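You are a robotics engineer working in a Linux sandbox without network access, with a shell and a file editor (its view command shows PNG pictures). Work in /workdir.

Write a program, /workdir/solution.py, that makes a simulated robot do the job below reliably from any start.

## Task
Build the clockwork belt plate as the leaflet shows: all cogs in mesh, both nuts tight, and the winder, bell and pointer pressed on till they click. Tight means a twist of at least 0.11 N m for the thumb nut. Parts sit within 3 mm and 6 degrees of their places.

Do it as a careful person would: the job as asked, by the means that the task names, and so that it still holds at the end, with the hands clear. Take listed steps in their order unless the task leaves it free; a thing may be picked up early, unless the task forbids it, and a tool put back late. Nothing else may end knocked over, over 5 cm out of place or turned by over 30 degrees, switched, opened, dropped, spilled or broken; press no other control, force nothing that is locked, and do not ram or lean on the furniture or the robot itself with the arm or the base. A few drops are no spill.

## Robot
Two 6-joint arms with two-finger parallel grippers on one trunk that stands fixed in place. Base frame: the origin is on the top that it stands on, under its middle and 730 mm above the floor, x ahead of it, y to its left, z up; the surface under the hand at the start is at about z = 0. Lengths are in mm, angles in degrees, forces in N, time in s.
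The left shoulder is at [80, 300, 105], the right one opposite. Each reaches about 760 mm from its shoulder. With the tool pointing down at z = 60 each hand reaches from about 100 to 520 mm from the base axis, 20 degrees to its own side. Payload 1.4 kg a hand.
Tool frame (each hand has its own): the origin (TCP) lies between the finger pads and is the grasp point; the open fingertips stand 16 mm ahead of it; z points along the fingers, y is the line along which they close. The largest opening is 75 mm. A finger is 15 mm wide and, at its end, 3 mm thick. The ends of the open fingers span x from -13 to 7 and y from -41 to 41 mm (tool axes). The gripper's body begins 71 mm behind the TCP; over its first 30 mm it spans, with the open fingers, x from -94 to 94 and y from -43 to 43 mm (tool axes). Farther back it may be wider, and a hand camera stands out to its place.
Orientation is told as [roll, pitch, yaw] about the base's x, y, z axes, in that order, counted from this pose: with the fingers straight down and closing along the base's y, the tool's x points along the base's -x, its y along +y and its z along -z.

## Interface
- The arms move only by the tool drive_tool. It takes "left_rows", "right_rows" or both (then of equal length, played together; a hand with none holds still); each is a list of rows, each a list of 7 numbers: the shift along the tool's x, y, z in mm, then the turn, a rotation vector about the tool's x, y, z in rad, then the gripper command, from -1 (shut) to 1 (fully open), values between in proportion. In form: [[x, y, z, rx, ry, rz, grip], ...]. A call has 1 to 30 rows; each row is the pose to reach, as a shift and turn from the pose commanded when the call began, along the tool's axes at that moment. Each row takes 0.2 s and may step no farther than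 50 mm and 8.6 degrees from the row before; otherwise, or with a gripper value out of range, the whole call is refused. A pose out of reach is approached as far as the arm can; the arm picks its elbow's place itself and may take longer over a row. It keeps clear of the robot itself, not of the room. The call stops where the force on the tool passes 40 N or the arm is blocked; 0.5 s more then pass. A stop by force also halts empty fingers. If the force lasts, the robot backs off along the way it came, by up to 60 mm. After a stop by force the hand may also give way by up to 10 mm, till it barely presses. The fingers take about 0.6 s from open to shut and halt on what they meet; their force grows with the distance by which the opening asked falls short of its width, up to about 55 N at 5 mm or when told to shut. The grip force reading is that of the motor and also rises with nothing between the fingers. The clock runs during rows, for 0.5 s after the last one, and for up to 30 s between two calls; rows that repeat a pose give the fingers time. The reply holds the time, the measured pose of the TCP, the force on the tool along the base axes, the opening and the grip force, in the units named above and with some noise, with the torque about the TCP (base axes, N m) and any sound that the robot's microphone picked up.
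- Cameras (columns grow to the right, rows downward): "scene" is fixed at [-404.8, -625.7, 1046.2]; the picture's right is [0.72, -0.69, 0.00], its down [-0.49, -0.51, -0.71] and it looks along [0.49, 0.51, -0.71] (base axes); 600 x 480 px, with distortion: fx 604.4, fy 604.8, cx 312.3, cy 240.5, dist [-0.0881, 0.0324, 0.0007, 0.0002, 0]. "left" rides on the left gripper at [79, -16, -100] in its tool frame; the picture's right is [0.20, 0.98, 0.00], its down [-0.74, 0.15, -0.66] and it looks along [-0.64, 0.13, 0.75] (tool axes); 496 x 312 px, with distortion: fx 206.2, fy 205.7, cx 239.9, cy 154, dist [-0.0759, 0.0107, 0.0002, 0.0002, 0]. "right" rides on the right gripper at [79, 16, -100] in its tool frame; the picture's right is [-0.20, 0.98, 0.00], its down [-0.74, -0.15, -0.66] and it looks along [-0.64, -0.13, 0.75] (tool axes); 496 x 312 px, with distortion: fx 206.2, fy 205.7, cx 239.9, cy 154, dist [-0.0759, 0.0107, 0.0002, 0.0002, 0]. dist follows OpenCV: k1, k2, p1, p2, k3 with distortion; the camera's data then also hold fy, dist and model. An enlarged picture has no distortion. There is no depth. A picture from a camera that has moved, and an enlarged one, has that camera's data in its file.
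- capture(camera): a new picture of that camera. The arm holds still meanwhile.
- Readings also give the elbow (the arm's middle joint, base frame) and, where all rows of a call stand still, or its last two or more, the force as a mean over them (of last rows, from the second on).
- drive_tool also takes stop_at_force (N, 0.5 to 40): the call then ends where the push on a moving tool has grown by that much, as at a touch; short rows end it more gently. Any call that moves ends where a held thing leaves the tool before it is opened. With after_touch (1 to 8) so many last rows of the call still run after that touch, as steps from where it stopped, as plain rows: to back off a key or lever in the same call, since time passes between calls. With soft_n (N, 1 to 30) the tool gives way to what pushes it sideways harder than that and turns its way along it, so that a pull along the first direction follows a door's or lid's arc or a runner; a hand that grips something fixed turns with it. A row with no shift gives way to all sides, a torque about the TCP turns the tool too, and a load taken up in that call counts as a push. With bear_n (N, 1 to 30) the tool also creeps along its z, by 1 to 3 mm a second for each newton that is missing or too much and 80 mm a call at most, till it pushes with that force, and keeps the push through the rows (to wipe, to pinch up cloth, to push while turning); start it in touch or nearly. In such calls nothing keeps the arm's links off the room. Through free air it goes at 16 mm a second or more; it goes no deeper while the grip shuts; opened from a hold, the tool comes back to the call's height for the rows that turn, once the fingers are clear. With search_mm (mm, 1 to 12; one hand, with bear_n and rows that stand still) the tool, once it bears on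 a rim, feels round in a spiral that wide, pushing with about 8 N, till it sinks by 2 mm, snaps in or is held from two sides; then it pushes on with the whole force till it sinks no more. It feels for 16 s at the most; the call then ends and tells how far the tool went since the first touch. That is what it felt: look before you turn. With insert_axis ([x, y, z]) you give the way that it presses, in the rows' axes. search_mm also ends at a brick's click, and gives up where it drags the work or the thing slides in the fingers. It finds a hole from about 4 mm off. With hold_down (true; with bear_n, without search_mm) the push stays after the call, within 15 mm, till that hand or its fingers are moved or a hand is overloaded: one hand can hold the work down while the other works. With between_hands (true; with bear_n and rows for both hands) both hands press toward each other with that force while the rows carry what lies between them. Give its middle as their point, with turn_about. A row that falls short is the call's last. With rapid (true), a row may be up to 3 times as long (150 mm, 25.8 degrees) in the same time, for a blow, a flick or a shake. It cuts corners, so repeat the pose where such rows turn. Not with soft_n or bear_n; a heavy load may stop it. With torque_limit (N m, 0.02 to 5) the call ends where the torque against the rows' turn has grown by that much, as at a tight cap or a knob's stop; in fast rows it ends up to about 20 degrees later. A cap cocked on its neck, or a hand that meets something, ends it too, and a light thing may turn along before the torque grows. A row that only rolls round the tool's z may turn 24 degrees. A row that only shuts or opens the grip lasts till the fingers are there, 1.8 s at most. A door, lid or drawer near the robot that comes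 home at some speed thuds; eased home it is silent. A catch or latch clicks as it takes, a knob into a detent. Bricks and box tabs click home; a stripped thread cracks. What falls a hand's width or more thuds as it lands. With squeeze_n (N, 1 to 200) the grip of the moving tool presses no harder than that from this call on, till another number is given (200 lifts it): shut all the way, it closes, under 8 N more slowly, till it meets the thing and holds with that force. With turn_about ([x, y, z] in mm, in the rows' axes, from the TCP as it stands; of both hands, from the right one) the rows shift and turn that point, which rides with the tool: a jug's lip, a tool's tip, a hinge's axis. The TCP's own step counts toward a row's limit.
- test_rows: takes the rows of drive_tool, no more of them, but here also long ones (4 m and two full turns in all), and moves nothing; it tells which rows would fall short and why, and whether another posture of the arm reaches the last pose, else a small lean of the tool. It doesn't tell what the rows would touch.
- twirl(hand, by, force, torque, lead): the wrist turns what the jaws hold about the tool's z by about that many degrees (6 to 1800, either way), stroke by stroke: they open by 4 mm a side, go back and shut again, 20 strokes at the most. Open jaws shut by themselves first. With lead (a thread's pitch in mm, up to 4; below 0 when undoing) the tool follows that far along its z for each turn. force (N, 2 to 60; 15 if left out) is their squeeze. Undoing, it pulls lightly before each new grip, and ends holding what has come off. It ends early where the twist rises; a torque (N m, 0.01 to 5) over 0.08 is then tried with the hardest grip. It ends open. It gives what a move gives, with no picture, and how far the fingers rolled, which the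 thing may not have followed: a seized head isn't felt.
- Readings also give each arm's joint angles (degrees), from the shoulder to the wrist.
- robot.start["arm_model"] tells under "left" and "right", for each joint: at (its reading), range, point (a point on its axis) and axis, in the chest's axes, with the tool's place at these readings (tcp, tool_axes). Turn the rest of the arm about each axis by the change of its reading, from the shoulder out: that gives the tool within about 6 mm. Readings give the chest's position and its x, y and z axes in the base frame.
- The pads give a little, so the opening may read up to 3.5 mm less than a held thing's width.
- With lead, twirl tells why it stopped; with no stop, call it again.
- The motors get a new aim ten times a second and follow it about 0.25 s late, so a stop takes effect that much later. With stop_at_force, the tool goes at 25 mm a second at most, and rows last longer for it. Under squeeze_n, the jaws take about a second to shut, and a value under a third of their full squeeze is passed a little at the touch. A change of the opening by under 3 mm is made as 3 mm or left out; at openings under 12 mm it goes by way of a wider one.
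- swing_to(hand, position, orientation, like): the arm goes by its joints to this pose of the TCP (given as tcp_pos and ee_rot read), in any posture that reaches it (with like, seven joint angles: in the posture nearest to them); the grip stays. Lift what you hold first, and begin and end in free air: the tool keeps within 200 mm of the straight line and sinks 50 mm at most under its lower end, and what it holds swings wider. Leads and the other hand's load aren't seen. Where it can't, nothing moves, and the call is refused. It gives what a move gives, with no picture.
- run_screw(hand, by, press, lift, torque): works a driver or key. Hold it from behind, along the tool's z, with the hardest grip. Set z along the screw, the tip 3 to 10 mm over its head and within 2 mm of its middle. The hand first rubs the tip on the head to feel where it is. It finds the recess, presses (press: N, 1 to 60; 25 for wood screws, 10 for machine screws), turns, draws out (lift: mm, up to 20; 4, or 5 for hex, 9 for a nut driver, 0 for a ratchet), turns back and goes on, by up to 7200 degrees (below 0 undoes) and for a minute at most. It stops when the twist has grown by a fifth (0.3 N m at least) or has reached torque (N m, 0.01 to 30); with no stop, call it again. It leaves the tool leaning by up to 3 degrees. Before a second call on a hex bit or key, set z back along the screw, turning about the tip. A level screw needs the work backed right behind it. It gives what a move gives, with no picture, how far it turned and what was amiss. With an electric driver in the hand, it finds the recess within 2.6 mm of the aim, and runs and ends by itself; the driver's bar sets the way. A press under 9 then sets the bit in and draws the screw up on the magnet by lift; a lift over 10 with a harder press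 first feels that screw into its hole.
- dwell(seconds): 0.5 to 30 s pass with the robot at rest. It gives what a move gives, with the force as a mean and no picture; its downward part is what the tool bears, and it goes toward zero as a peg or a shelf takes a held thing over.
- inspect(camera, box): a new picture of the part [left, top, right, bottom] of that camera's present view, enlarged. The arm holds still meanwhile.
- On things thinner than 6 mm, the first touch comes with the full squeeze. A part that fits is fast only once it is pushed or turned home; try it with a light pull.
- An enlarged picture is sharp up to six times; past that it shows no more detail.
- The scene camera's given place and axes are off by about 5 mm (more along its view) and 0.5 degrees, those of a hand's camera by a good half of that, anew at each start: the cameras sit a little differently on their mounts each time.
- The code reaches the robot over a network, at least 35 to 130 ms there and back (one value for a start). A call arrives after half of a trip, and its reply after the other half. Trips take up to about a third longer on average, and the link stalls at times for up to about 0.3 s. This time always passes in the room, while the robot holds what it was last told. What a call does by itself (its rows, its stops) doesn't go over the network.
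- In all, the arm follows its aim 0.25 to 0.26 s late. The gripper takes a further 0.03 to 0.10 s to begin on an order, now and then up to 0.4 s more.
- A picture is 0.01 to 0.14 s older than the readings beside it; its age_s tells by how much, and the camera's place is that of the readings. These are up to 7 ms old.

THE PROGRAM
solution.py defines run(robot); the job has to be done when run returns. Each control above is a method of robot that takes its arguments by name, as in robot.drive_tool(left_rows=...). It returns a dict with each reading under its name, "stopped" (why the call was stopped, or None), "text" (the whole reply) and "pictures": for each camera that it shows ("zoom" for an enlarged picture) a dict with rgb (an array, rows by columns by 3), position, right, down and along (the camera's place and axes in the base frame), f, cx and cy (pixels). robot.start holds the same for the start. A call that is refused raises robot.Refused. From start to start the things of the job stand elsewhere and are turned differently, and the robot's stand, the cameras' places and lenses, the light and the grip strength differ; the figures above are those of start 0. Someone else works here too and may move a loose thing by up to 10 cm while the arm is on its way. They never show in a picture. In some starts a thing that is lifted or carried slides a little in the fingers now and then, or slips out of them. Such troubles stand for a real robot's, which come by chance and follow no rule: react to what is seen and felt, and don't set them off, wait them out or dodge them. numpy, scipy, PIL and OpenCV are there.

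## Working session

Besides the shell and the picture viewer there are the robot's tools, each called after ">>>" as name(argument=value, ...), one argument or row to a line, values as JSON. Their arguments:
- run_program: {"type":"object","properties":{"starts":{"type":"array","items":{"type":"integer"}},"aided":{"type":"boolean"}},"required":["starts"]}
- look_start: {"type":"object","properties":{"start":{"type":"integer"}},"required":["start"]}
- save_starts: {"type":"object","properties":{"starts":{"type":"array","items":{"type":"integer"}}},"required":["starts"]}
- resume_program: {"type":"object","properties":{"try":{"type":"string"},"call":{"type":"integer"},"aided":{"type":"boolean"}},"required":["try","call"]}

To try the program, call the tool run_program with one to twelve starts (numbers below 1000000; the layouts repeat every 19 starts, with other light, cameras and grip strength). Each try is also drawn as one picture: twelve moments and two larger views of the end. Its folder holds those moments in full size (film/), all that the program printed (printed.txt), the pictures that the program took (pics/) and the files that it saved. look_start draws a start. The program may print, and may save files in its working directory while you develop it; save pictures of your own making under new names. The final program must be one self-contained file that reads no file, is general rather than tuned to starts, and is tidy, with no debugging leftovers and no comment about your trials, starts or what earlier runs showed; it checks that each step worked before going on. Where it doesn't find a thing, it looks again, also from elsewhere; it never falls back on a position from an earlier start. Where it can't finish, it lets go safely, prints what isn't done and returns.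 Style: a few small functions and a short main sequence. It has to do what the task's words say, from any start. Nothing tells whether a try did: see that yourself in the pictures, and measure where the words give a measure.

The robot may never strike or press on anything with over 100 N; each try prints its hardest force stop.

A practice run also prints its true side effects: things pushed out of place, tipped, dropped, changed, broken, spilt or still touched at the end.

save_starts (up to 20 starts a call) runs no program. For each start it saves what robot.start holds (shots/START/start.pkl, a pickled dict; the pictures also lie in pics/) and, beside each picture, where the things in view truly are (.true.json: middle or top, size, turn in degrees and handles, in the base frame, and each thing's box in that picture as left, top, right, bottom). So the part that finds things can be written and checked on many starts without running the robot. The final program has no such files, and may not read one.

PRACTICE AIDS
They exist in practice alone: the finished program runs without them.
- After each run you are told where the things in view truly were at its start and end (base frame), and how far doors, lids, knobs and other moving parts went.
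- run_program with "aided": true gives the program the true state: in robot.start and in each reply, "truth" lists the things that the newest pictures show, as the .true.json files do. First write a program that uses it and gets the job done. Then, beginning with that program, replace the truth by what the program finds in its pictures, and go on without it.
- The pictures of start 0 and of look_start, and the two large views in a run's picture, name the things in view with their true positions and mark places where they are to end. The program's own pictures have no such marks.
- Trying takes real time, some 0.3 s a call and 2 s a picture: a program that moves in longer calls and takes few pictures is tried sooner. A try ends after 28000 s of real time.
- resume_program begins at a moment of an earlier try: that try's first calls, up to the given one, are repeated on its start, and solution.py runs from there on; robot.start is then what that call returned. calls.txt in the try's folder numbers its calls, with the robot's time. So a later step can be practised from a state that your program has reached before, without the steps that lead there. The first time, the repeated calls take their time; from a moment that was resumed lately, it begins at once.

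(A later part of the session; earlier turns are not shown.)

>>> run_program(
  starts=[100,101,102,103,104,105,106,107,108,109,110,111],
)

```text
start 100: the program ran to its end; ended at 1829 s after 918 calls; force stops 0; side effects: none; picture: runs/032_start100/film.png
truly, at the start (base frame, mm): belt plate middle [317.0, 150.0, 36.0], turned -90.0 degrees; large gold cog middle [402.0, -177.0, 18.0], turned -47.0 degrees; copper double cog middle [216.0, 0.0, 22.0], turned 169.0 degrees; middle silver cog middle [199.0, 322.0, 15.0], turned -180.0 degrees; gold double cog middle [345.0, 315.0, 22.0], turned 92.0 degrees; single copper cog middle [257.0, 449.0, 18.0], turned -72.0 degrees; small silver cog middle [296.0, 3.0, 18.0], turned 141.0 degrees; cream collar middle [494.0, 209.0, 14.0], turned 48.0 degrees; bridge bar middle [455.0, 150.0, 22.0], turned -90.0 degrees; black pillar middle [422.0, -55.0, 23.0], turned -75.0 degrees; black pillar middle [521.0, -82.0, 23.0], turned 61.0 degrees; thumb nut middle [490.0, 399.0, 16.0], turned 40.0 degrees; thumb nut middle [428.0, -88.0, 16.0], turned -176.0 degrees; butterfly winder middle [252.0, -163.0, 14.0], turned 147.0 degrees; silver bell middle [370.0, 469.0, 18.0], turned -148.0 degrees; red pointer middle [369.0, -103.0, 16.0], turned -133.0 degrees
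truly, at the end (base frame, mm): belt plate middle [314.0, 150.0, 36.0], turned -87.0 degrees; large gold cog middle [299.0, 203.0, 29.0], turned -11.0 degrees; copper double cog middle [344.0, 201.0, 33.0], turned -144.0 degrees; middle silver cog middle [347.0, 155.0, 38.0], turned 120.0 degrees; gold double cog middle [349.0, 122.0, 33.0], turned 51.0 degrees; single copper cog middle [304.0, 112.0, 29.0], turned -124.0 degrees; small silver cog middle [302.0, 71.0, 29.0], turned 128.0 degrees; cream collar middle [347.0, 155.0, 25.0], turned -18.0 degrees; bridge bar middle [346.0, 162.0, 49.0], turned -87.0 degrees; black pillar middle [351.0, 85.0, 33.0], turned 74.0 degrees; thumb nut middle [342.0, 237.0, 58.0], turned -56.0 degrees; thumb nut middle [351.0, 86.0, 58.0], turned 168.0 degrees; butterfly winder middle [299.0, 203.0, 55.0], turned 93.0 degrees; silver bell middle [305.0, 112.0, 47.0], turned 153.0 degrees; red pointer middle [303.0, 64.0, 45.0], turned -85.0 degrees
fitted 000200900000100

start 101: the program ran to its end; ended at 1184 s after 745 calls; force stops 0; side effects: none; picture: runs/032_start101/film.png
truly, at the start (base frame, mm): belt plate middle [317.0, -50.0, 36.0], turned -90.0 degrees; large gold cog middle [340.0, -396.0, 18.0], turned 168.0 degrees; copper double cog middle [309.0, -205.0, 22.0], turned -108.0 degrees; middle silver cog middle [106.0, 74.0, 8.0], turned -34.0 degrees; gold double cog middle [345.0, 115.0, 22.0], turned 92.0 degrees; single copper cog middle [276.0, 287.0, 18.0], turned -3.0 degrees; small silver cog middle [253.0, -361.0, 18.0], turned -132.0 degrees; cream collar middle [449.0, 95.0, 14.0], turned -11.0 degrees; bridge bar middle [455.0, -50.0, 22.0], turned -90.0 degrees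; black pillar middle [429.0, 172.0, 23.0], turned -15.0 degrees; black pillar middle [374.0, -187.0, 23.0], turned -122.0 degrees; thumb nut middle [233.0, 217.0, 16.0], turned 48.0 degrees; thumb nut middle [447.0, -298.0, 16.0], turned -170.0 degrees; butterfly winder middle [457.0, -209.0, 14.0], turned -156.0 degrees; silver bell middle [509.0, -42.0, 18.0], turned 8.0 degrees; red pointer middle [454.0, -250.0, 16.0], turned 127.0 degrees
truly, at the end (base frame, mm): belt plate middle [322.0, -51.0, 36.0], turned -89.0 degrees; large gold cog middle [309.0, 3.0, 29.0], turned -134.0 degrees; copper double cog middle [354.0, -2.0, 33.0], turned -87.0 degrees; middle silver cog middle [355.0, -47.0, 38.0], turned -70.0 degrees; gold double cog middle [356.0, -80.0, 33.0], turned 60.0 degrees; single copper cog middle [311.0, -89.0, 29.0], turned -47.0 degrees; small silver cog middle [308.0, -129.0, 29.0], turned -101.0 degrees; cream collar middle [355.0, -47.0, 25.0], turned -22.0 degrees; bridge bar middle [355.0, -41.0, 49.0], turned -89.0 degrees; black pillar middle [354.0, 36.0, 33.0], turned -42.0 degrees; black pillar middle [356.0, -117.0, 33.0], turned -105.0 degrees; thumb nut middle [354.0, 36.0, 58.0], turned -12.0 degrees; thumb nut middle [357.0, -116.0, 58.0], turned -178.0 degrees; butterfly winder middle [309.0, 2.0, 55.0], turned 91.0 degrees; silver bell middle [311.0, -89.0, 47.0], turned 26.0 degrees; red pointer middle [308.0, -136.0, 45.0], turned -87.0 degrees
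fitted 000000000000000

start 102: the program ran to its end; ended at 1077 s after 714 calls; force stops 0; side effects: none; picture: runs/032_start102/film.png
truly, at the start (base frame, mm): belt plate middle [267.0, 200.0, 36.0], turned -90.0 degrees; large gold cog middle [295.0, 25.0, 18.0], turned 36.0 degrees; copper double cog middle [115.0, 56.0, 13.0], turned 87.0 degrees; middle silver cog middle [215.0, 370.0, 17.0], turned 22.0 degrees; gold double cog middle [295.0, 365.0, 22.0], turned 92.0 degrees; single copper cog middle [280.0, 543.0, 18.0], turned 23.0 degrees; small silver cog middle [316.0, -65.0, 18.0], turned 74.0 degrees; cream collar middle [390.0, 500.0, 14.0], turned -158.0 degrees; bridge bar middle [405.0, 200.0, 22.0], turned -90.0 degrees; black pillar middle [130.0, 457.0, 14.0], turned -118.0 degrees; black pillar middle [356.0, -128.0, 23.0], turned 84.0 degrees; thumb nut middle [450.0, 396.0, 16.0], turned 70.0 degrees; thumb nut middle [189.0, 26.0, 16.0], turned 70.0 degrees; butterfly winder middle [413.0, -92.0, 14.0], turned 180.0 degrees; silver bell middle [199.0, 526.0, 18.0], turned -47.0 degrees; red pointer middle [461.0, 277.0, 16.0], turned 38.0 degrees
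truly, at the end (base frame, mm): belt plate middle [260.0, 200.0, 36.0], turned -88.0 degrees; large gold cog middle [246.0, 254.0, 29.0], turned 77.0 degrees; copper double cog middle [291.0, 251.0, 33.0], turned 126.0 degrees; middle silver cog middle [293.0, 205.0, 38.0], turned -18.0 degrees; gold double cog middle [294.0, 172.0, 33.0], turned 53.0 degrees; single copper cog middle [250.0, 162.0, 29.0], turned -56.0 degrees; small silver cog middle [247.0, 122.0, 29.0], turned 40.0 degrees; cream collar middle [293.0, 205.0, 25.0], turned 154.0 degrees; bridge bar middle [292.0, 211.0, 49.0], turned -88.0 degrees; black pillar middle [295.0, 135.0, 33.0], turned 117.0 degrees; thumb nut middle [290.0, 287.0, 58.0], turned 21.0 degrees; thumb nut middle [296.0, 135.0, 58.0], turned 61.0 degrees; butterfly winder middle [246.0, 253.0, 55.0], turned 92.0 degrees; silver bell middle [250.0, 162.0, 47.0], turned -137.0 degrees; red pointer middle [247.0, 115.0, 45.0], turned -87.0 degrees
fitted 000000000001000

start 103: the program ran to its end; ended at 1440 s after 926 calls; force stops 0; side effects: none; picture: runs/032_start103/film.png
truly, at the start (base frame, mm): belt plate middle [317.0, 50.0, 36.0], turned -90.0 degrees; large gold cog middle [352.0, -169.0, 18.0], turned -63.0 degrees; copper double cog middle [241.0, -105.0, 22.0], turned 16.0 degrees; middle silver cog middle [265.0, 220.0, 17.0], turned 22.0 degrees; gold double cog middle [194.0, 260.0, 19.0], turned 86.0 degrees; single copper cog middle [404.0, 361.0, 18.0], turned 111.0 degrees; small silver cog middle [425.0, -253.0, 18.0], turned -61.0 degrees; cream collar middle [411.0, -66.0, 14.0], turned -177.0 degrees; bridge bar middle [455.0, 50.0, 22.0], turned -90.0 degrees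; black pillar middle [106.0, -113.0, 14.0], turned -141.0 degrees; thumb nut middle [321.0, 281.0, 16.0], turned 164.0 degrees; thumb nut middle [494.0, -142.0, 16.0], turned -18.0 degrees; butterfly winder middle [262.0, -210.0, 14.0], turned 117.0 degrees; silver bell middle [477.0, 342.0, 18.0], turned 47.0 degrees; red pointer middle [301.0, -274.0, 16.0], turned 52.0 degrees; green project board middle [370.0, 50.0, 10.0], turned -90.0 degrees
truly, at the end (base frame, mm): belt plate middle [313.0, 49.0, 36.0], turned -92.0 degrees; large gold cog middle [303.0, 103.0, 29.0], turned -29.0 degrees; copper double cog middle [348.0, 97.0, 33.0], turned 51.0 degrees; middle silver cog middle [346.0, 51.0, 38.0], turned 2.0 degrees; gold double cog middle [345.0, 19.0, 33.0], turned -96.0 degrees; single copper cog middle [300.0, 12.0, 29.0], turned 56.0 degrees; small silver cog middle [295.0, -28.0, 29.0], turned -38.0 degrees; bridge bar middle [346.0, 59.0, 49.0], turned -92.0 degrees; thumb nut middle [349.0, 134.0, 58.0], turned 91.0 degrees; thumb nut middle [344.0, -18.0, 58.0], turned -46.0 degrees; butterfly winder middle [303.0, 103.0, 55.0], turned 88.0 degrees; silver bell middle [300.0, 12.0, 47.0], turned -1.0 degrees; red pointer middle [295.0, -35.0, 45.0], turned -91.0 degrees
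fitted 100000002000000

start 104: the program ran to its end; ended at 1126 s after 757 calls; force stops 0; side effects: none; picture: runs/032_start104/film.png
truly, at the start (base frame, mm): belt plate middle [317.0, 150.0, 36.0], turned -90.0 degrees; large gold cog middle [345.0, -25.0, 18.0], turned 36.0 degrees; copper double cog middle [233.0, -39.0, 22.0], turned 47.0 degrees; middle silver cog middle [256.0, 341.0, 17.0], turned -35.0 degrees; gold double cog middle [345.0, 315.0, 22.0], turned 92.0 degrees; single copper cog middle [292.0, 454.0, 18.0], turned 45.0 degrees; small silver cog middle [375.0, -157.0, 18.0], turned 167.0 degrees; cream collar middle [424.0, 297.0, 14.0], turned -90.0 degrees; bridge bar middle [455.0, 150.0, 22.0], turned -90.0 degrees; black pillar middle [512.0, 399.0, 23.0], turned 172.0 degrees; black pillar middle [434.0, 40.0, 23.0], turned 2.0 degrees; thumb nut middle [502.0, 274.0, 16.0], turned 45.0 degrees; thumb nut middle [237.0, -155.0, 16.0], turned -1.0 degrees; butterfly winder middle [474.0, -101.0, 14.0], turned -143.0 degrees; silver bell middle [365.0, 474.0, 18.0], turned 1.0 degrees; red pointer middle [495.0, 72.0, 16.0], turned 103.0 degrees
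truly, at the end (base frame, mm): belt plate middle [321.0, 152.0, 36.0], turned -92.0 degrees; large gold cog middle [310.0, 206.0, 29.0], turned 58.0 degrees; copper double cog middle [355.0, 200.0, 33.0], turned 92.0 degrees; middle silver cog middle [354.0, 155.0, 38.0], turned -74.0 degrees; gold double cog middle [353.0, 122.0, 33.0], turned 59.0 degrees; single copper cog middle [308.0, 115.0, 29.0], turned -68.0 degrees; small silver cog middle [303.0, 75.0, 29.0], turned 168.0 degrees; cream collar middle [354.0, 155.0, 25.0], turned -122.0 degrees; bridge bar middle [354.0, 161.0, 49.0], turned -92.0 degrees; black pillar middle [356.0, 237.0, 33.0], turned 115.0 degrees; black pillar middle [352.0, 85.0, 33.0], turned -2.0 degrees; thumb nut middle [356.0, 237.0, 58.0], turned -68.0 degrees; thumb nut middle [352.0, 85.0, 58.0], turned -180.0 degrees; butterfly winder middle [310.0, 206.0, 55.0], turned 88.0 degrees; silver bell middle [308.0, 115.0, 47.0], turned -61.0 degrees; red pointer middle [302.0, 68.0, 45.0], turned -91.0 degrees
fitted 000000100000001

start 105: the program ran to its end; ended at 1184 s after 775 calls; force stops 0; side effects: none; picture: runs/032_start105/film.png
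truly, at the start (base frame, mm): belt plate middle [317.0, 150.0, 36.0], turned -90.0 degrees; large gold cog middle [414.0, -159.0, 18.0], turned -6.0 degrees; copper double cog middle [193.0, -41.0, 18.0], turned 105.0 degrees; middle silver cog middle [146.0, 215.0, 8.0], turned -106.0 degrees; gold double cog middle [345.0, 315.0, 22.0], turned 92.0 degrees; single copper cog middle [361.0, 449.0, 18.0], turned -79.0 degrees; small silver cog middle [378.0, -76.0, 18.0], turned -41.0 degrees; cream collar middle [497.0, 157.0, 14.0], turned 102.0 degrees; bridge bar middle [455.0, 150.0, 22.0], turned -90.0 degrees; black pillar middle [422.0, 461.0, 23.0], turned -80.0 degrees; black pillar middle [323.0, -37.0, 23.0], turned 103.0 degrees; thumb nut middle [510.0, 100.0, 16.0], turned -8.0 degrees; thumb nut middle [268.0, -183.0, 16.0], turned 39.0 degrees; butterfly winder middle [501.0, 196.0, 14.0], turned 158.0 degrees; silver bell middle [498.0, 348.0, 18.0], turned -71.0 degrees; red pointer middle [433.0, 274.0, 16.0], turned -116.0 degrees
truly, at the end (base frame, mm): belt plate middle [310.0, 149.0, 36.0], turned -85.0 degrees; large gold cog middle [293.0, 202.0, 29.0], turned 37.0 degrees; copper double cog middle [339.0, 201.0, 33.0], turned -179.0 degrees; middle silver cog middle [342.0, 156.0, 38.0], turned -148.0 degrees; gold double cog middle [345.0, 123.0, 33.0], turned 52.0 degrees; single copper cog middle [301.0, 111.0, 29.0], turned -140.0 degrees; small silver cog middle [301.0, 71.0, 29.0], turned 36.0 degrees; cream collar middle [342.0, 155.0, 25.0], turned 169.0 degrees; bridge bar middle [342.0, 161.0, 49.0], turned -85.0 degrees; black pillar middle [335.0, 238.0, 33.0], turned -123.0 degrees; black pillar middle [349.0, 86.0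, 33.0], turned 125.0 degrees; thumb nut middle [336.0, 238.0, 58.0], turned 79.0 degrees; thumb nut middle [349.0, 86.0, 58.0], turned 24.0 degrees; butterfly winder middle [293.0, 202.0, 55.0], turned 95.0 degrees; silver bell middle [302.0, 111.0, 47.0], turned -112.0 degrees; red pointer middle [302.0, 64.0, 45.0], turned -81.0 degrees
fitted 001010000000000

start 106: the program ran to its end; ended at 976 s after 605 calls; force stops 0; side effects: cw nut1 is still touched; picture: runs/032_start106/film.png
truly, at the start (base frame, mm): belt plate middle [317.0, 50.0, 36.0], turned -90.0 degrees; large gold cog middle [120.0, -92.0, 9.0], turned -81.0 degrees; copper double cog middle [249.0, -182.0, 22.0], turned -103.0 degrees; middle silver cog middle [265.0, 220.0, 17.0], turned 22.0 degrees; gold double cog middle [345.0, 215.0, 22.0], turned 92.0 degrees; single copper cog middle [210.0, 319.0, 18.0], turned -8.0 degrees; small silver cog middle [280.0, -287.0, 18.0], turned 49.0 degrees; cream collar middle [505.0, 94.0, 14.0], turned 37.0 degrees; bridge bar middle [455.0, 50.0, 22.0], turned -90.0 degrees; black pillar middle [328.0, 373.0, 23.0], turned 111.0 degrees; black pillar middle [516.0, -117.0, 23.0], turned 79.0 degrees; thumb nut middle [282.0, 279.0, 16.0], turned -43.0 degrees; thumb nut middle [408.0, -275.0, 16.0], turned -108.0 degrees; butterfly winder middle [485.0, -218.0, 14.0], turned -49.0 degrees; silver bell middle [432.0, 304.0, 18.0], turned -159.0 degrees; red pointer middle [416.0, -220.0, 16.0], turned 175.0 degrees
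truly, at the end (base frame, mm): belt plate middle [313.0, 45.0, 36.0], turned -90.0 degrees; large gold cog middle [300.0, 99.0, 29.0], turned -44.0 degrees; copper double cog middle [346.0, 94.0, 33.0], turned -57.0 degrees; middle silver cog middle [346.0, 49.0, 38.0], turned 5.0 degrees; gold double cog middle [346.0, 16.0, 33.0], turned 84.0 degrees; single copper cog middle [301.0, 8.0, 29.0], turned -119.0 degrees; small silver cog middle [298.0, -33.0, 29.0], turned 110.0 degrees; cream collar middle [346.0, 49.0, 25.0], turned 33.0 degrees; bridge bar middle [346.0, 56.0, 49.0], turned -90.0 degrees; black pillar middle [345.0, 132.0, 33.0], turned 65.0 degrees; thumb nut middle [345.0, 132.0, 58.0], turned -122.0 degrees; thumb nut middle [347.0, -20.0, 58.0], turned -130.0 degrees; butterfly winder middle [485.0, -218.0, 14.0], turned -49.0 degrees; silver bell middle [432.0, 304.0, 18.0], turned -159.0 degrees; red pointer middle [416.0, -221.0, 16.0], turned 175.0 degrees; green project board middle [370.0, 50.0, 10.0], turned -90.0 degrees
fitted 00000000000XXXX

start 107: the program ran to its end; ended at 1181 s after 721 calls; force stops 0; side effects: none; picture: runs/032_start107/film.png
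truly, at the start (base frame, mm): belt plate middle [317.0, 50.0, 36.0], turned -90.0 degrees; large gold cog middle [345.0, -125.0, 18.0], turned 36.0 degrees; copper double cog middle [324.0, -300.0, 22.0], turned -42.0 degrees; middle silver cog middle [282.0, 255.0, 17.0], turned 89.0 degrees; gold double cog middle [189.0, 238.0, 18.0], turned -12.0 degrees; single copper cog middle [381.0, 382.0, 18.0], turned 106.0 degrees; small silver cog middle [432.0, -205.0, 18.0], turned -89.0 degrees; cream collar middle [493.0, 136.0, 14.0], turned -127.0 degrees; bridge bar middle [455.0, 50.0, 22.0], turned -90.0 degrees; black pillar middle [474.0, 341.0, 23.0], turned -70.0 degrees; black pillar middle [499.0, 84.0, 23.0], turned -134.0 degrees; thumb nut middle [491.0, 177.0, 16.0], turned 12.0 degrees; thumb nut middle [192.0, -148.0, 7.0], turned 169.0 degrees; butterfly winder middle [424.0, -69.0, 14.0], turned 165.0 degrees; silver bell middle [196.0, 315.0, 15.0], turned 63.0 degrees; red pointer middle [475.0, -96.0, 16.0], turned 38.0 degrees
truly, at the end (base frame, mm): belt plate middle [317.0, 48.0, 36.0], turned -91.0 degrees; large gold cog middle [305.0, 102.0, 29.0], turned 43.0 degrees; copper double cog middle [350.0, 96.0, 33.0], turned 4.0 degrees; middle silver cog middle [349.0, 51.0, 38.0], turned 40.0 degrees; gold double cog middle [349.0, 18.0, 33.0], turned -157.0 degrees; single copper cog middle [304.0, 11.0, 29.0], turned 51.0 degrees; small silver cog middle [299.0, -29.0, 29.0], turned -29.0 degrees; cream collar middle [349.0, 51.0, 25.0], turned -127.0 degrees; bridge bar middle [349.0, 58.0, 49.0], turned -91.0 degrees; black pillar middle [351.0, 133.0, 33.0], turned -101.0 degrees; black pillar middle [348.0, -19.0, 33.0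], turned -149.0 degrees; thumb nut middle [351.0, 133.0, 58.0], turned 10.0 degrees; thumb nut middle [348.0, -19.0, 58.0], turned -106.0 degrees; butterfly winder middle [305.0, 102.0, 55.0], turned 89.0 degrees; silver bell middle [304.0, 11.0, 47.0], turned -131.0 degrees; red pointer middle [299.0, -36.0, 45.0], turned -92.0 degrees
fitted 000000000000000

start 108: the program ran to its end; ended at 1097 s after 731 calls; force stops 0; side effects: none; picture: runs/032_start108/film.png
truly, at the start (base frame, mm): belt plate middle [317.0, -150.0, 36.0], turned -90.0 degrees; large gold cog middle [399.0, -364.0, 19.0], turned -133.0 degrees; copper double cog middle [193.0, -413.0, 18.0], turned 11.0 degrees; middle silver cog middle [272.0, 40.0, 17.0], turned -5.0 degrees; gold double cog middle [122.0, -42.0, 13.0], turned -54.0 degrees; single copper cog middle [343.0, 141.0, 18.0], turned -94.0 degrees; small silver cog middle [405.0, -237.0, 18.0], turned -94.0 degrees; cream collar middle [526.0, 85.0, 14.0], turned 76.0 degrees; bridge bar middle [455.0, -150.0, 22.0], turned -90.0 degrees; black pillar middle [463.0, -264.0, 23.0], turned -114.0 degrees; black pillar middle [320.0, -424.0, 23.0], turned 18.0 degrees; thumb nut middle [386.0, 50.0, 16.0], turned 18.0 degrees; thumb nut middle [500.0, -101.0, 16.0], turned -152.0 degrees; butterfly winder middle [504.0, -314.0, 14.0], turned -118.0 degrees; silver bell middle [215.0, 109.0, 18.0], turned -54.0 degrees; red pointer middle [479.0, -437.0, 16.0], turned 155.0 degrees
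truly, at the end (base frame, mm): belt plate middle [315.0, -152.0, 36.0], turned -89.0 degrees; large gold cog middle [302.0, -99.0, 29.0], turned -72.0 degrees; copper double cog middle [347.0, -102.0, 33.0], turned 119.0 degrees; middle silver cog middle [348.0, -148.0, 38.0], turned -33.0 degrees; gold double cog middle [348.0, -181.0, 33.0], turned -106.0 degrees; single copper cog middle [304.0, -190.0, 29.0], turned -111.0 degrees; small silver cog middle [300.0, -230.0, 29.0], turned -83.0 degrees; cream collar middle [348.0, -148.0, 25.0], turned 46.0 degrees; bridge bar middle [348.0, -142.0, 49.0], turned -89.0 degrees; black pillar middle [346.0, -65.0, 33.0], turned -84.0 degrees; black pillar middle [349.0, -217.0, 33.0], turned 64.0 degrees; thumb nut middle [346.0, -65.0, 58.0], turned 28.0 degrees; thumb nut middle [349.0, -217.0, 58.0], turned -85.0 degrees; butterfly winder middle [302.0, -98.0, 55.0], turned 92.0 degrees; silver bell middle [304.0, -190.0, 47.0], turned -79.0 degrees; red pointer middle [301.0, -237.0, 45.0], turned -89.0 degrees
fitted 000000000001000

start 109: the program ran to its end; ended at 1824 s after 1025 calls; force stops 0; side effects: none; picture: runs/032_start109/film.png
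truly, at the start (base frame, mm): belt plate middle [317.0, 100.0, 36.0], turned -90.0 degrees; large gold cog middle [345.0, -75.0, 18.0], turned 36.0 degrees; copper double cog middle [463.0, -92.0, 22.0], turned -79.0 degrees; middle silver cog middle [265.0, 270.0, 17.0], turned 22.0 degrees; gold double cog middle [345.0, 265.0, 22.0], turned 92.0 degrees; single copper cog middle [300.0, 394.0, 18.0], turned 15.0 degrees; small silver cog middle [267.0, -191.0, 18.0], turned -85.0 degrees; cream collar middle [525.0, 345.0, 14.0], turned 8.0 degrees; bridge bar middle [455.0, 100.0, 22.0], turned -90.0 degrees; black pillar middle [393.0, 384.0, 23.0], turned -2.0 degrees; black pillar middle [355.0, -207.0, 23.0], turned 125.0 degrees; thumb nut middle [438.0, 404.0, 16.0], turned -131.0 degrees; thumb nut middle [217.0, -188.0, 16.0], turned -146.0 degrees; butterfly winder middle [537.0, -150.0, 10.0], turned -103.0 degrees; silver bell middle [208.0, 362.0, 18.0], turned 27.0 degrees; red pointer middle [405.0, -218.0, 16.0], turned -177.0 degrees
truly, at the end (base frame, mm): belt plate middle [320.0, 106.0, 36.0], turned -88.0 degrees; large gold cog middle [306.0, 159.0, 29.0], turned 64.0 degrees; copper double cog middle [351.0, 156.0, 33.0], turned -61.0 degrees; middle silver cog middle [353.0, 111.0, 38.0], turned -9.0 degrees; gold double cog middle [354.0, 78.0, 33.0], turned 75.0 degrees; single copper cog middle [310.0, 68.0, 29.0], turned -74.0 degrees; small silver cog middle [307.0, 28.0, 29.0], turned -51.0 degrees; cream collar middle [353.0, 111.0, 25.0], turned -39.0 degrees; bridge bar middle [352.0, 117.0, 49.0], turned -88.0 degrees; black pillar middle [350.0, 193.0, 33.0], turned -30.0 degrees; black pillar middle [355.0, 41.0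, 33.0], turned 157.0 degrees; thumb nut middle [350.0, 193.0, 58.0], turned 169.0 degrees; thumb nut middle [356.0, 41.0, 58.0], turned 88.0 degrees; butterfly winder middle [306.0, 159.0, 55.0], turned 92.0 degrees; silver bell middle [310.0, 68.0, 47.0], turned -46.0 degrees; red pointer middle [405.0, -218.0, 16.0], turned -177.0 degrees
fitted 00010000000280X

start 110: the program ran to its end; ended at 1412 s after 835 calls; force stops 0; side effects: none; picture: runs/032_start110/film.png
truly, at the start (base frame, mm): belt plate middle [317.0, -50.0, 36.0], turned -90.0 degrees; large gold cog middle [234.0, -367.0, 18.0], turned 128.0 degrees; copper double cog middle [396.0, -216.0, 22.0], turned 78.0 degrees; middle silver cog middle [118.0, 55.0, 8.0], turned -17.0 degrees; gold double cog middle [345.0, 115.0, 22.0], turned 92.0 degrees; single copper cog middle [242.0, 210.0, 18.0], turned 67.0 degrees; small silver cog middle [410.0, -365.0, 18.0], turned 20.0 degrees; cream collar middle [422.0, 12.0, 14.0], turned 165.0 degrees; bridge bar middle [455.0, -50.0, 22.0], turned -90.0 degrees; black pillar middle [480.0, -241.0, 23.0], turned -171.0 degrees; black pillar middle [508.0, -201.0, 23.0], turned 151.0 degrees; thumb nut middle [313.0, -387.0, 16.0], turned -111.0 degrees; butterfly winder middle [468.0, -317.0, 14.0], turned 152.0 degrees; silver bell middle [441.0, 167.0, 18.0], turned 153.0 degrees; red pointer middle [319.0, -258.0, 16.0], turned -16.0 degrees; green project board middle [370.0, -50.0, 10.0], turned -90.0 degrees
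truly, at the end (base frame, mm): belt plate middle [314.0, -52.0, 36.0], turned -92.0 degrees; large gold cog middle [303.0, 2.0, 29.0], turned -167.0 degrees; copper double cog middle [348.0, -4.0, 33.0], turned 90.0 degrees; middle silver cog middle [347.0, -50.0, 38.0], turned -27.0 degrees; gold double cog middle [345.0, -83.0, 33.0], turned 56.0 degrees; single copper cog middle [300.0, -89.0, 29.0], turned 23.0 degrees; small silver cog middle [295.0, -129.0, 29.0], turned 44.0 degrees; bridge bar middle [347.0, -43.0, 49.0], turned -92.0 degrees; black pillar middle [344.0, -119.0, 33.0], turned -141.0 degrees; black pillar middle [350.0, 33.0, 33.0], turned 174.0 degrees; thumb nut middle [350.0, 33.0, 58.0], turned -161.0 degrees; thumb nut middle [344.0, -119.0, 58.0], turned -44.0 degrees; butterfly winder middle [303.0, 2.0, 55.0], turned 88.0 degrees; silver bell middle [471.0, 162.0, 18.0], turned 159.0 degrees; red pointer middle [319.0, -258.0, 16.0], turned -16.0 degrees
fitted 0000000100010XX

start 111: the program ran to its end; ended at 1250 s after 765 calls; force stops 1, the hardest at 40 N; side effects: none; picture: runs/032_start111/film.png
truly, at the start (base frame, mm): belt plate middle [317.0, 50.0, 36.0], turned -90.0 degrees; large gold cog middle [482.0, -213.0, 18.0], turned 15.0 degrees; copper double cog middle [218.0, -140.0, 22.0], turned 33.0 degrees; middle silver cog middle [265.0, 220.0, 17.0], turned 22.0 degrees; gold double cog middle [345.0, 215.0, 22.0], turned 92.0 degrees; single copper cog middle [238.0, 307.0, 18.0], turned 28.0 degrees; small silver cog middle [260.0, -221.0, 18.0], turned 79.0 degrees; cream collar middle [496.0, -20.0, 14.0], turned 176.0 degrees; bridge bar middle [455.0, 50.0, 22.0],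 turned -90.0 degrees; black pillar middle [507.0, 158.0, 23.0], turned -10.0 degrees; black pillar middle [499.0, 211.0, 23.0], turned 46.0 degrees; thumb nut middle [315.0, 314.0, 16.0], turned 72.0 degrees; butterfly winder middle [276.0, -299.0, 14.0], turned -95.0 degrees; silver bell middle [383.0, 372.0, 18.0], turned -69.0 degrees; red pointer middle [410.0, -220.0, 16.0], turned 93.0 degrees; green project board middle [370.0, 50.0, 10.0], turned -90.0 degrees
truly, at the end (base frame, mm): belt plate middle [316.0, 44.0, 36.0], turned -92.0 degrees; large gold cog middle [306.0, 98.0, 29.0], turned 58.0 degrees; copper double cog middle [351.0, 92.0, 33.0], turned 61.0 degrees; middle silver cog middle [349.0, 46.0, 38.0], turned 8.0 degrees; gold double cog middle [348.0, 13.0, 33.0], turned 71.0 degrees; single copper cog middle [303.0, 7.0, 29.0], turned -24.0 degrees; small silver cog middle [297.0, -33.0, 29.0], turned 95.0 degrees; cream collar middle [349.0, 46.0, 25.0], turned -121.0 degrees; bridge bar middle [349.0, 54.0, 49.0], turned -92.0 degrees; black pillar middle [346.0, -23.0, 33.0], turned -38.0 degrees; thumb nut middle [352.0, 129.0, 58.0], turned -2.0 degrees; thumb nut middle [347.0, -23.0, 58.0], turned 46.0 degrees; butterfly winder middle [306.0, 98.0, 55.0], turned 88.0 degrees; silver bell middle [303.0, 7.0, 47.0], turned -125.0 degrees; red pointer middle [297.0, -40.0, 45.0], turned -92.0 degrees
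fitted 000100000000400
```

```bash
cd /workdir; ls; ls runs/032_start106; wc -l src/*.py; grep -n Setback runs/032_start*/log.txt | head -100
```

```text
build.py
dev
lg.sh
pics
res.sh
runs
shots
solution.py
src
src_old1
src_old2
src_old3
src_old4
src_old5
start0
tools_m.py
view
calls.txt
film
film.png
log.txt
mosaic.pkl
pics
printed.txt
solution.py
state00.pkl
state01.pkl
state02.pkl
state03.pkl
state04.pkl
state05.pkl
state06.pkl
state07.pkl
state08.pkl
state09.pkl
state10.pkl
state11.pkl
state15.pkl
v001_plate.jpg
v002_plate.jpg
v003_plate.jpg
v004_plate.jpg
v005_regain.jpg
v006_plate.jpg
v007_plate.jpg
v008_plate.jpg
v009_plate.jpg
v010_plate.jpg
v011_regain.jpg
v012_plate.jpg
v013_plate.jpg
v014_plate.jpg
v015_plate.jpg
v016_loose_cream_collar.jpg
v016_loose_cream_collar.pkl
v017_held_cream_collar.jpg
v017_held_cream_collar.pkl
v018_held_cream_collar.jpg
v018_held_cream_collar.pkl
v019_plate.jpg
v020_held_cream_collar.jpg
v020_held_cream_collar.pkl
v021_plate.jpg
v022_plate.jpg
v023_pin_cream_collar.jpg
v023_pin_cream_collar.pkl
v024_loose_large_gold_cog.jpg
v024_loose_large_gold_cog.pkl
v025_held_large_gold_cog.jpg
v025_held_large_gold_cog.pkl
v026_held_large_gold_cog.jpg
v026_held_large_gold_cog.pkl
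v027_plate.jpg
v028_held_large_gold_cog.jpg
v028_held_large_gold_cog.pkl
v029_plate.jpg
v030_plate.jpg
v031_pin_large_gold_cog.jpg
v031_pin_large_gold_cog.pkl
v032_loose_copper_double_cog.jpg
v032_loose_copper_double_cog.pkl
v033_loose_single_copper_cog.jpg
v033_loose_single_copper_cog.pkl
v034_held_copper_double_cog.jpg
v034_held_copper_double_cog.pkl
v035_held_copper_double_cog.jpg
v035_held_copper_double_cog.pkl
v036_plate.jpg
v037_held_copper_double_cog.jpg
v037_held_copper_double_cog.pkl
v038_plate.jpg
v039_plate.jpg
v040_pin_copper_double_cog.jpg
v040_pin_copper_double_cog.pkl
v041_loose_gold_double_cog.jpg
v041_loose_gold_double_cog.pkl
v042_loose_middle_silver_cog.jpg
v042_loose_middle_silver_cog.pkl
v043_held_gold_double_cog.jpg
v043_held_gold_double_cog.pkl
v044_held_gold_double_cog.jpg
v044_held_gold_double_cog.pkl
v045_plate.jpg
v046_held_gold_double_cog.jpg
v046_held_gold_double_cog.pkl
v047_plate.jpg
v048_plate.jpg
v049_pin_gold_double_cog.jpg
v049_pin_gold_double_cog.pkl
v050_loose_middle_silver_cog.jpg
v050_loose_middle_silver_cog.pkl
v051_held_middle_silver_cog.jpg
v051_held_middle_silver_cog.pkl
v052_held_middle_silver_cog.jpg
v052_held_middle_silver_cog.pkl
v053_plate.jpg
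v054_held_middle_silver_cog.jpg
v054_held_middle_silver_cog.pkl
v055_plate.jpg
v056_plate.jpg
v057_pin_middle_silver_cog.jpg
v057_pin_middle_silver_cog.pkl
v058_loose_single_copper_cog.jpg
v058_loose_single_copper_cog.pkl
v059_held_single_copper_cog.jpg
v059_held_single_copper_cog.pkl
v060_held_single_copper_cog.jpg
v060_held_single_copper_cog.pkl
v061_plate.jpg
v062_held_single_copper_cog.jpg
v062_held_single_copper_cog.pkl
v063_plate.jpg
v064_plate.jpg
v065_pin_single_copper_cog.jpg
v065_pin_single_copper_cog.pkl
v066_loose_small_silver_cog.jpg
v066_loose_small_silver_cog.pkl
v067_held_small_silver_cog.jpg
v067_held_small_silver_cog.pkl
v068_held_small_silver_cog.jpg
v068_held_small_silver_cog.pkl
v069_plate.jpg
v070_held_small_silver_cog.jpg
v070_held_small_silver_cog.pkl
v071_plate.jpg
v072_plate.jpg
v073_pin_small_silver_cog.jpg
v073_pin_small_silver_cog.pkl
v074_loose_black_pillar.jpg
v074_loose_black_pillar.pkl
v075_held_black_pillar.jpg
v075_held_black_pillar.pkl
v076_held_black_pillar.jpg
v076_held_black_pillar.pkl
v077_plate.jpg
v078_held_black_pillar.jpg
v078_held_black_pillar.pkl
v079_plate.jpg
v080_plate.jpg
v081_pin_black_pillar.jpg
v081_pin_black_pillar.pkl
v082_loose_black_pillar.jpg
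v082_loose_black_pillar.pkl
v083_held_black_pillar.jpg
v083_held_black_pillar.pkl
v084_held_black_pillar.jpg
v084_held_black_pillar.pkl
v085_plate.jpg
v086_held_black_pillar.jpg
v086_held_black_pillar.pkl
v087_plate.jpg
v088_plate.jpg
v089_pin_black_pillar.jpg
v089_pin_black_pillar.pkl
v090_loose_bridge_bar.jpg
v090_loose_bridge_bar.pkl
v091_held_bridge_bar.jpg
v091_held_bridge_bar.pkl
v092_held_bridge_bar.jpg
v092_held_bridge_bar.pkl
v093_plate.jpg
v094_held_bridge_bar.jpg
v094_held_bridge_bar.pkl
v095_plate.jpg
v096_plate.jpg
v097_pin_bridge_bar.jpg
v097_pin_bridge_bar.pkl
v098_loose_thumb_nut.jpg
v098_loose_thumb_nut.pkl
v099_held_thumb_nut.jpg
v099_held_thumb_nut.pkl
v100_held_thumb_nut.jpg
v100_held_thumb_nut.pkl
v101_plate.jpg
v102_held_thumb_nut.jpg
v102_held_thumb_nut.pkl
v103_plate.jpg
v104_plate.jpg
v105_plate.jpg
v106_plate.jpg
v107_plate.jpg
v108_plate.jpg
v109_plate.jpg
v110_plate.jpg
v111_plate.jpg
v112_plate.jpg
v113_plate.jpg
v114_plate.jpg
v115_regain.jpg
v116_pin_thumb_nut.jpg
v116_pin_thumb_nut.pkl
v117_loose_thumb_nut.jpg
v117_loose_thumb_nut.pkl
v118_held_thumb_nut.jpg
v118_held_thumb_nut.pkl
v119_held_thumb_nut.jpg
v119_held_thumb_nut.pkl
v120_plate.jpg
v121_held_thumb_nut.jpg
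v121_held_thumb_nut.pkl
v122_plate.jpg
v123_plate.jpg
v124_plate.jpg
v125_plate.jpg
v126_plate.jpg
v127_plate.jpg
v128_plate.jpg
v129_plate.jpg
v130_plate.jpg
v131_plate.jpg
v132_plate.jpg
  146 src/a_geom.py
   83 src/b_view.py
  152 src/c_shape.py
  178 src/d_kit.py
  199 src/e_arm.py
  167 src/f_find.py
  187 src/g_bench.py
  182 src/h_plan.py
  182 src/i_skill.py
  221 src/j_fit.py
   92 src/k_main.py
 1789 total
runs/032_start100/log.txt:139:Setback: the gold double cog is not where it was.
runs/032_start100/log.txt:143:Setback: the gold double cog is not where it was.
runs/032_start100/log.txt:214:Setback: the small silver cog is not where it was.
runs/032_start100/log.txt:219:Setback: there is no way to bring the small silver cog within reach.
runs/032_start100/log.txt:224:Setback: there is no way to bring the small silver cog within reach.
runs/032_start100/log.txt:229:Setback: there is no way to bring the small silver cog within reach.
runs/032_start100/log.txt:235:Setback: there is no way to bring the small silver cog within reach.
runs/032_start100/log.txt:241:Setback: there is no way to bring the small silver cog within reach.
runs/032_start100/log.txt:245:Setback: there is no way to bring the small silver cog within reach.
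runs/032_start100/log.txt:254:Setback: the small silver cog is not where it was.
runs/032_start100/log.txt:263:Setback: the small silver cog is not where it was.
runs/032_start100/log.txt:486:Setback: there is no way to bring the butterfly winder within reach.
runs/032_start102/log.txt:313:Setback: the left arm stopped: stopped in row 6 (left hand): the held thing left the tool; the commanded pose is now the measured one.
runs/032_start103/log.txt:36:Setback: the cream collar is not where it was.
runs/032_start103/log.txt:228:Setback: the left arm stopped: out of reach.
runs/032_start103/log.txt:238:Setback: the black pillar is not where it was.
runs/032_start104/log.txt:158:Setback: the small silver cog is not where it was.
runs/032_start104/log.txt:454:Setback: the red pointer has not gone home.
runs/032_start105/log.txt:80:Setback: the copper double cog is not where it was.
runs/032_start105/log.txt:126:Setback: the middle silver cog is not where it was.
runs/032_start106/log.txt:360:Setback: row 1 steps farther than a row can; nothing moved.
runs/032_start106/log.txt:361:Setback: row 1 steps farther than a row can; nothing moved.
runs/032_start106/log.txt:362:Setback: row 1 steps farther than a row can; nothing moved.
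runs/032_start106/log.txt:363:Setback: row 1 steps farther than a row can; nothing moved.
runs/032_start106/log.txt:364:Setback: row 1 steps farther than a row can; nothing moved.
runs/032_start106/log.txt:365:Setback: row 1 steps farther than a row can; nothing moved.
runs/032_start106/log.txt:366:Setback: row 1 steps farther than a row can; nothing moved.
runs/032_start106/log.txt:367:Setback: row 1 steps farther than a row can; nothing moved.
runs/032_start106/log.txt:368:Setback: row 1 steps farther than a row can; nothing moved.
runs/032_start106/log.txt:369:Setback: row 1 steps farther than a row can; nothing moved.
runs/032_start106/log.txt:370:Setback: row 1 steps farther than a row can; nothing moved.
runs/032_start106/log.txt:371:Setback: row 1 steps farther than a row can; nothing moved.
runs/032_start108/log.txt:292:Setback: the thumb nut is not where it was.
runs/032_start109/log.txt:110:Setback: the left arm stopped: stopped in row 6 (left hand): the held thing left the tool; the commanded pose is now the measured one.
runs/032_start109/log.txt:358:Setback: the fingers missed the part.
runs/032_start109/log.txt:369:Setback: the fingers missed the part.
runs/032_start109/log.txt:424:Setback: the butterfly winder is not seen in the hand.
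runs/032_start109/log.txt:432:Setback: the fingers missed the part.
runs/032_start109/log.txt:440:Setback: the fingers missed the part.
runs/032_start109/log.txt:450:Setback: the fingers missed the part.
runs/032_start109/log.txt:458:Setback: the fingers missed the part.
runs/032_start109/log.txt:466:Setback: the fingers missed the part.
runs/032_start109/log.txt:476:Setback: the fingers missed the part.
runs/032_start109/log.txt:484:Setback: the fingers missed the part.
runs/032_start109/log.txt:559:Setback: the fingers missed the part.
runs/032_start109/log.txt:567:Setback: the fingers missed the part.
runs/032_start109/log.txt:575:Setback: the fingers missed the part.
runs/032_start109/log.txt:583:Setback: the fingers missed the part.
runs/032_start109/log.txt:591:Setback: the fingers missed the part.
runs/032_start109/log.txt:599:Setback: the fingers missed the part.
runs/032_start109/log.txt:607:Setback: the fingers missed the part.
runs/032_start109/log.txt:615:Setback: the fingers missed the part.
runs/032_start109/log.txt:623:Setback: the fingers missed the part.
runs/032_start109/log.txt:631:Setback: the fingers missed the part.
runs/032_start109/log.txt:639:Setback: the fingers missed the part.
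runs/032_start109/log.txt:647:Setback: the fingers missed the part.
runs/032_start110/log.txt:220:Setback: the black pillar has not gone home.
runs/032_start110/log.txt:333:Setback: the right arm stopped: stopped in row 12 (right hand): the held thing left the tool; the commanded pose is now the measured one.
runs/032_start110/log.txt:438:Setback: the fingers missed the part.
runs/032_start110/log.txt:446:Setback: the fingers missed the part.
runs/032_start110/log.txt:454:Setback: the fingers missed the part.
runs/032_start110/log.txt:461:Setback: the fingers missed the part.
runs/032_start110/log.txt:469:Setback: the fingers missed the part.
runs/032_start110/log.txt:477:Setback: the fingers missed the part.
runs/032_start110/log.txt:485:Setback: the fingers missed the part.
runs/032_start110/log.txt:493:Setback: the fingers missed the part.
runs/032_start110/log.txt:501:Setback: the fingers missed the part.
runs/032_start110/log.txt:509:Setback: the fingers missed the part.
runs/032_start110/log.txt:517:Setback: the fingers missed the part.
runs/032_start110/log.txt:525:Setback: the fingers missed the part.
runs/032_start111/log.txt:105:Setback: the gold double cog is not where it was.
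runs/032_start111/log.txt:365:Setback: the right arm stopped: out of reach.
runs/032_start111/log.txt:367:Setback: the right arm stopped: out of reach.
runs/032_start111/log.txt:369:Setback: the right arm stopped: out of reach.
runs/032_start111/log.txt:384:Setback: the right arm stopped: stopped in row 8 (right hand): the force on the tool passed its limit at 40 N (the readings are from after the stop); the commanded pose is now the measured one.
```

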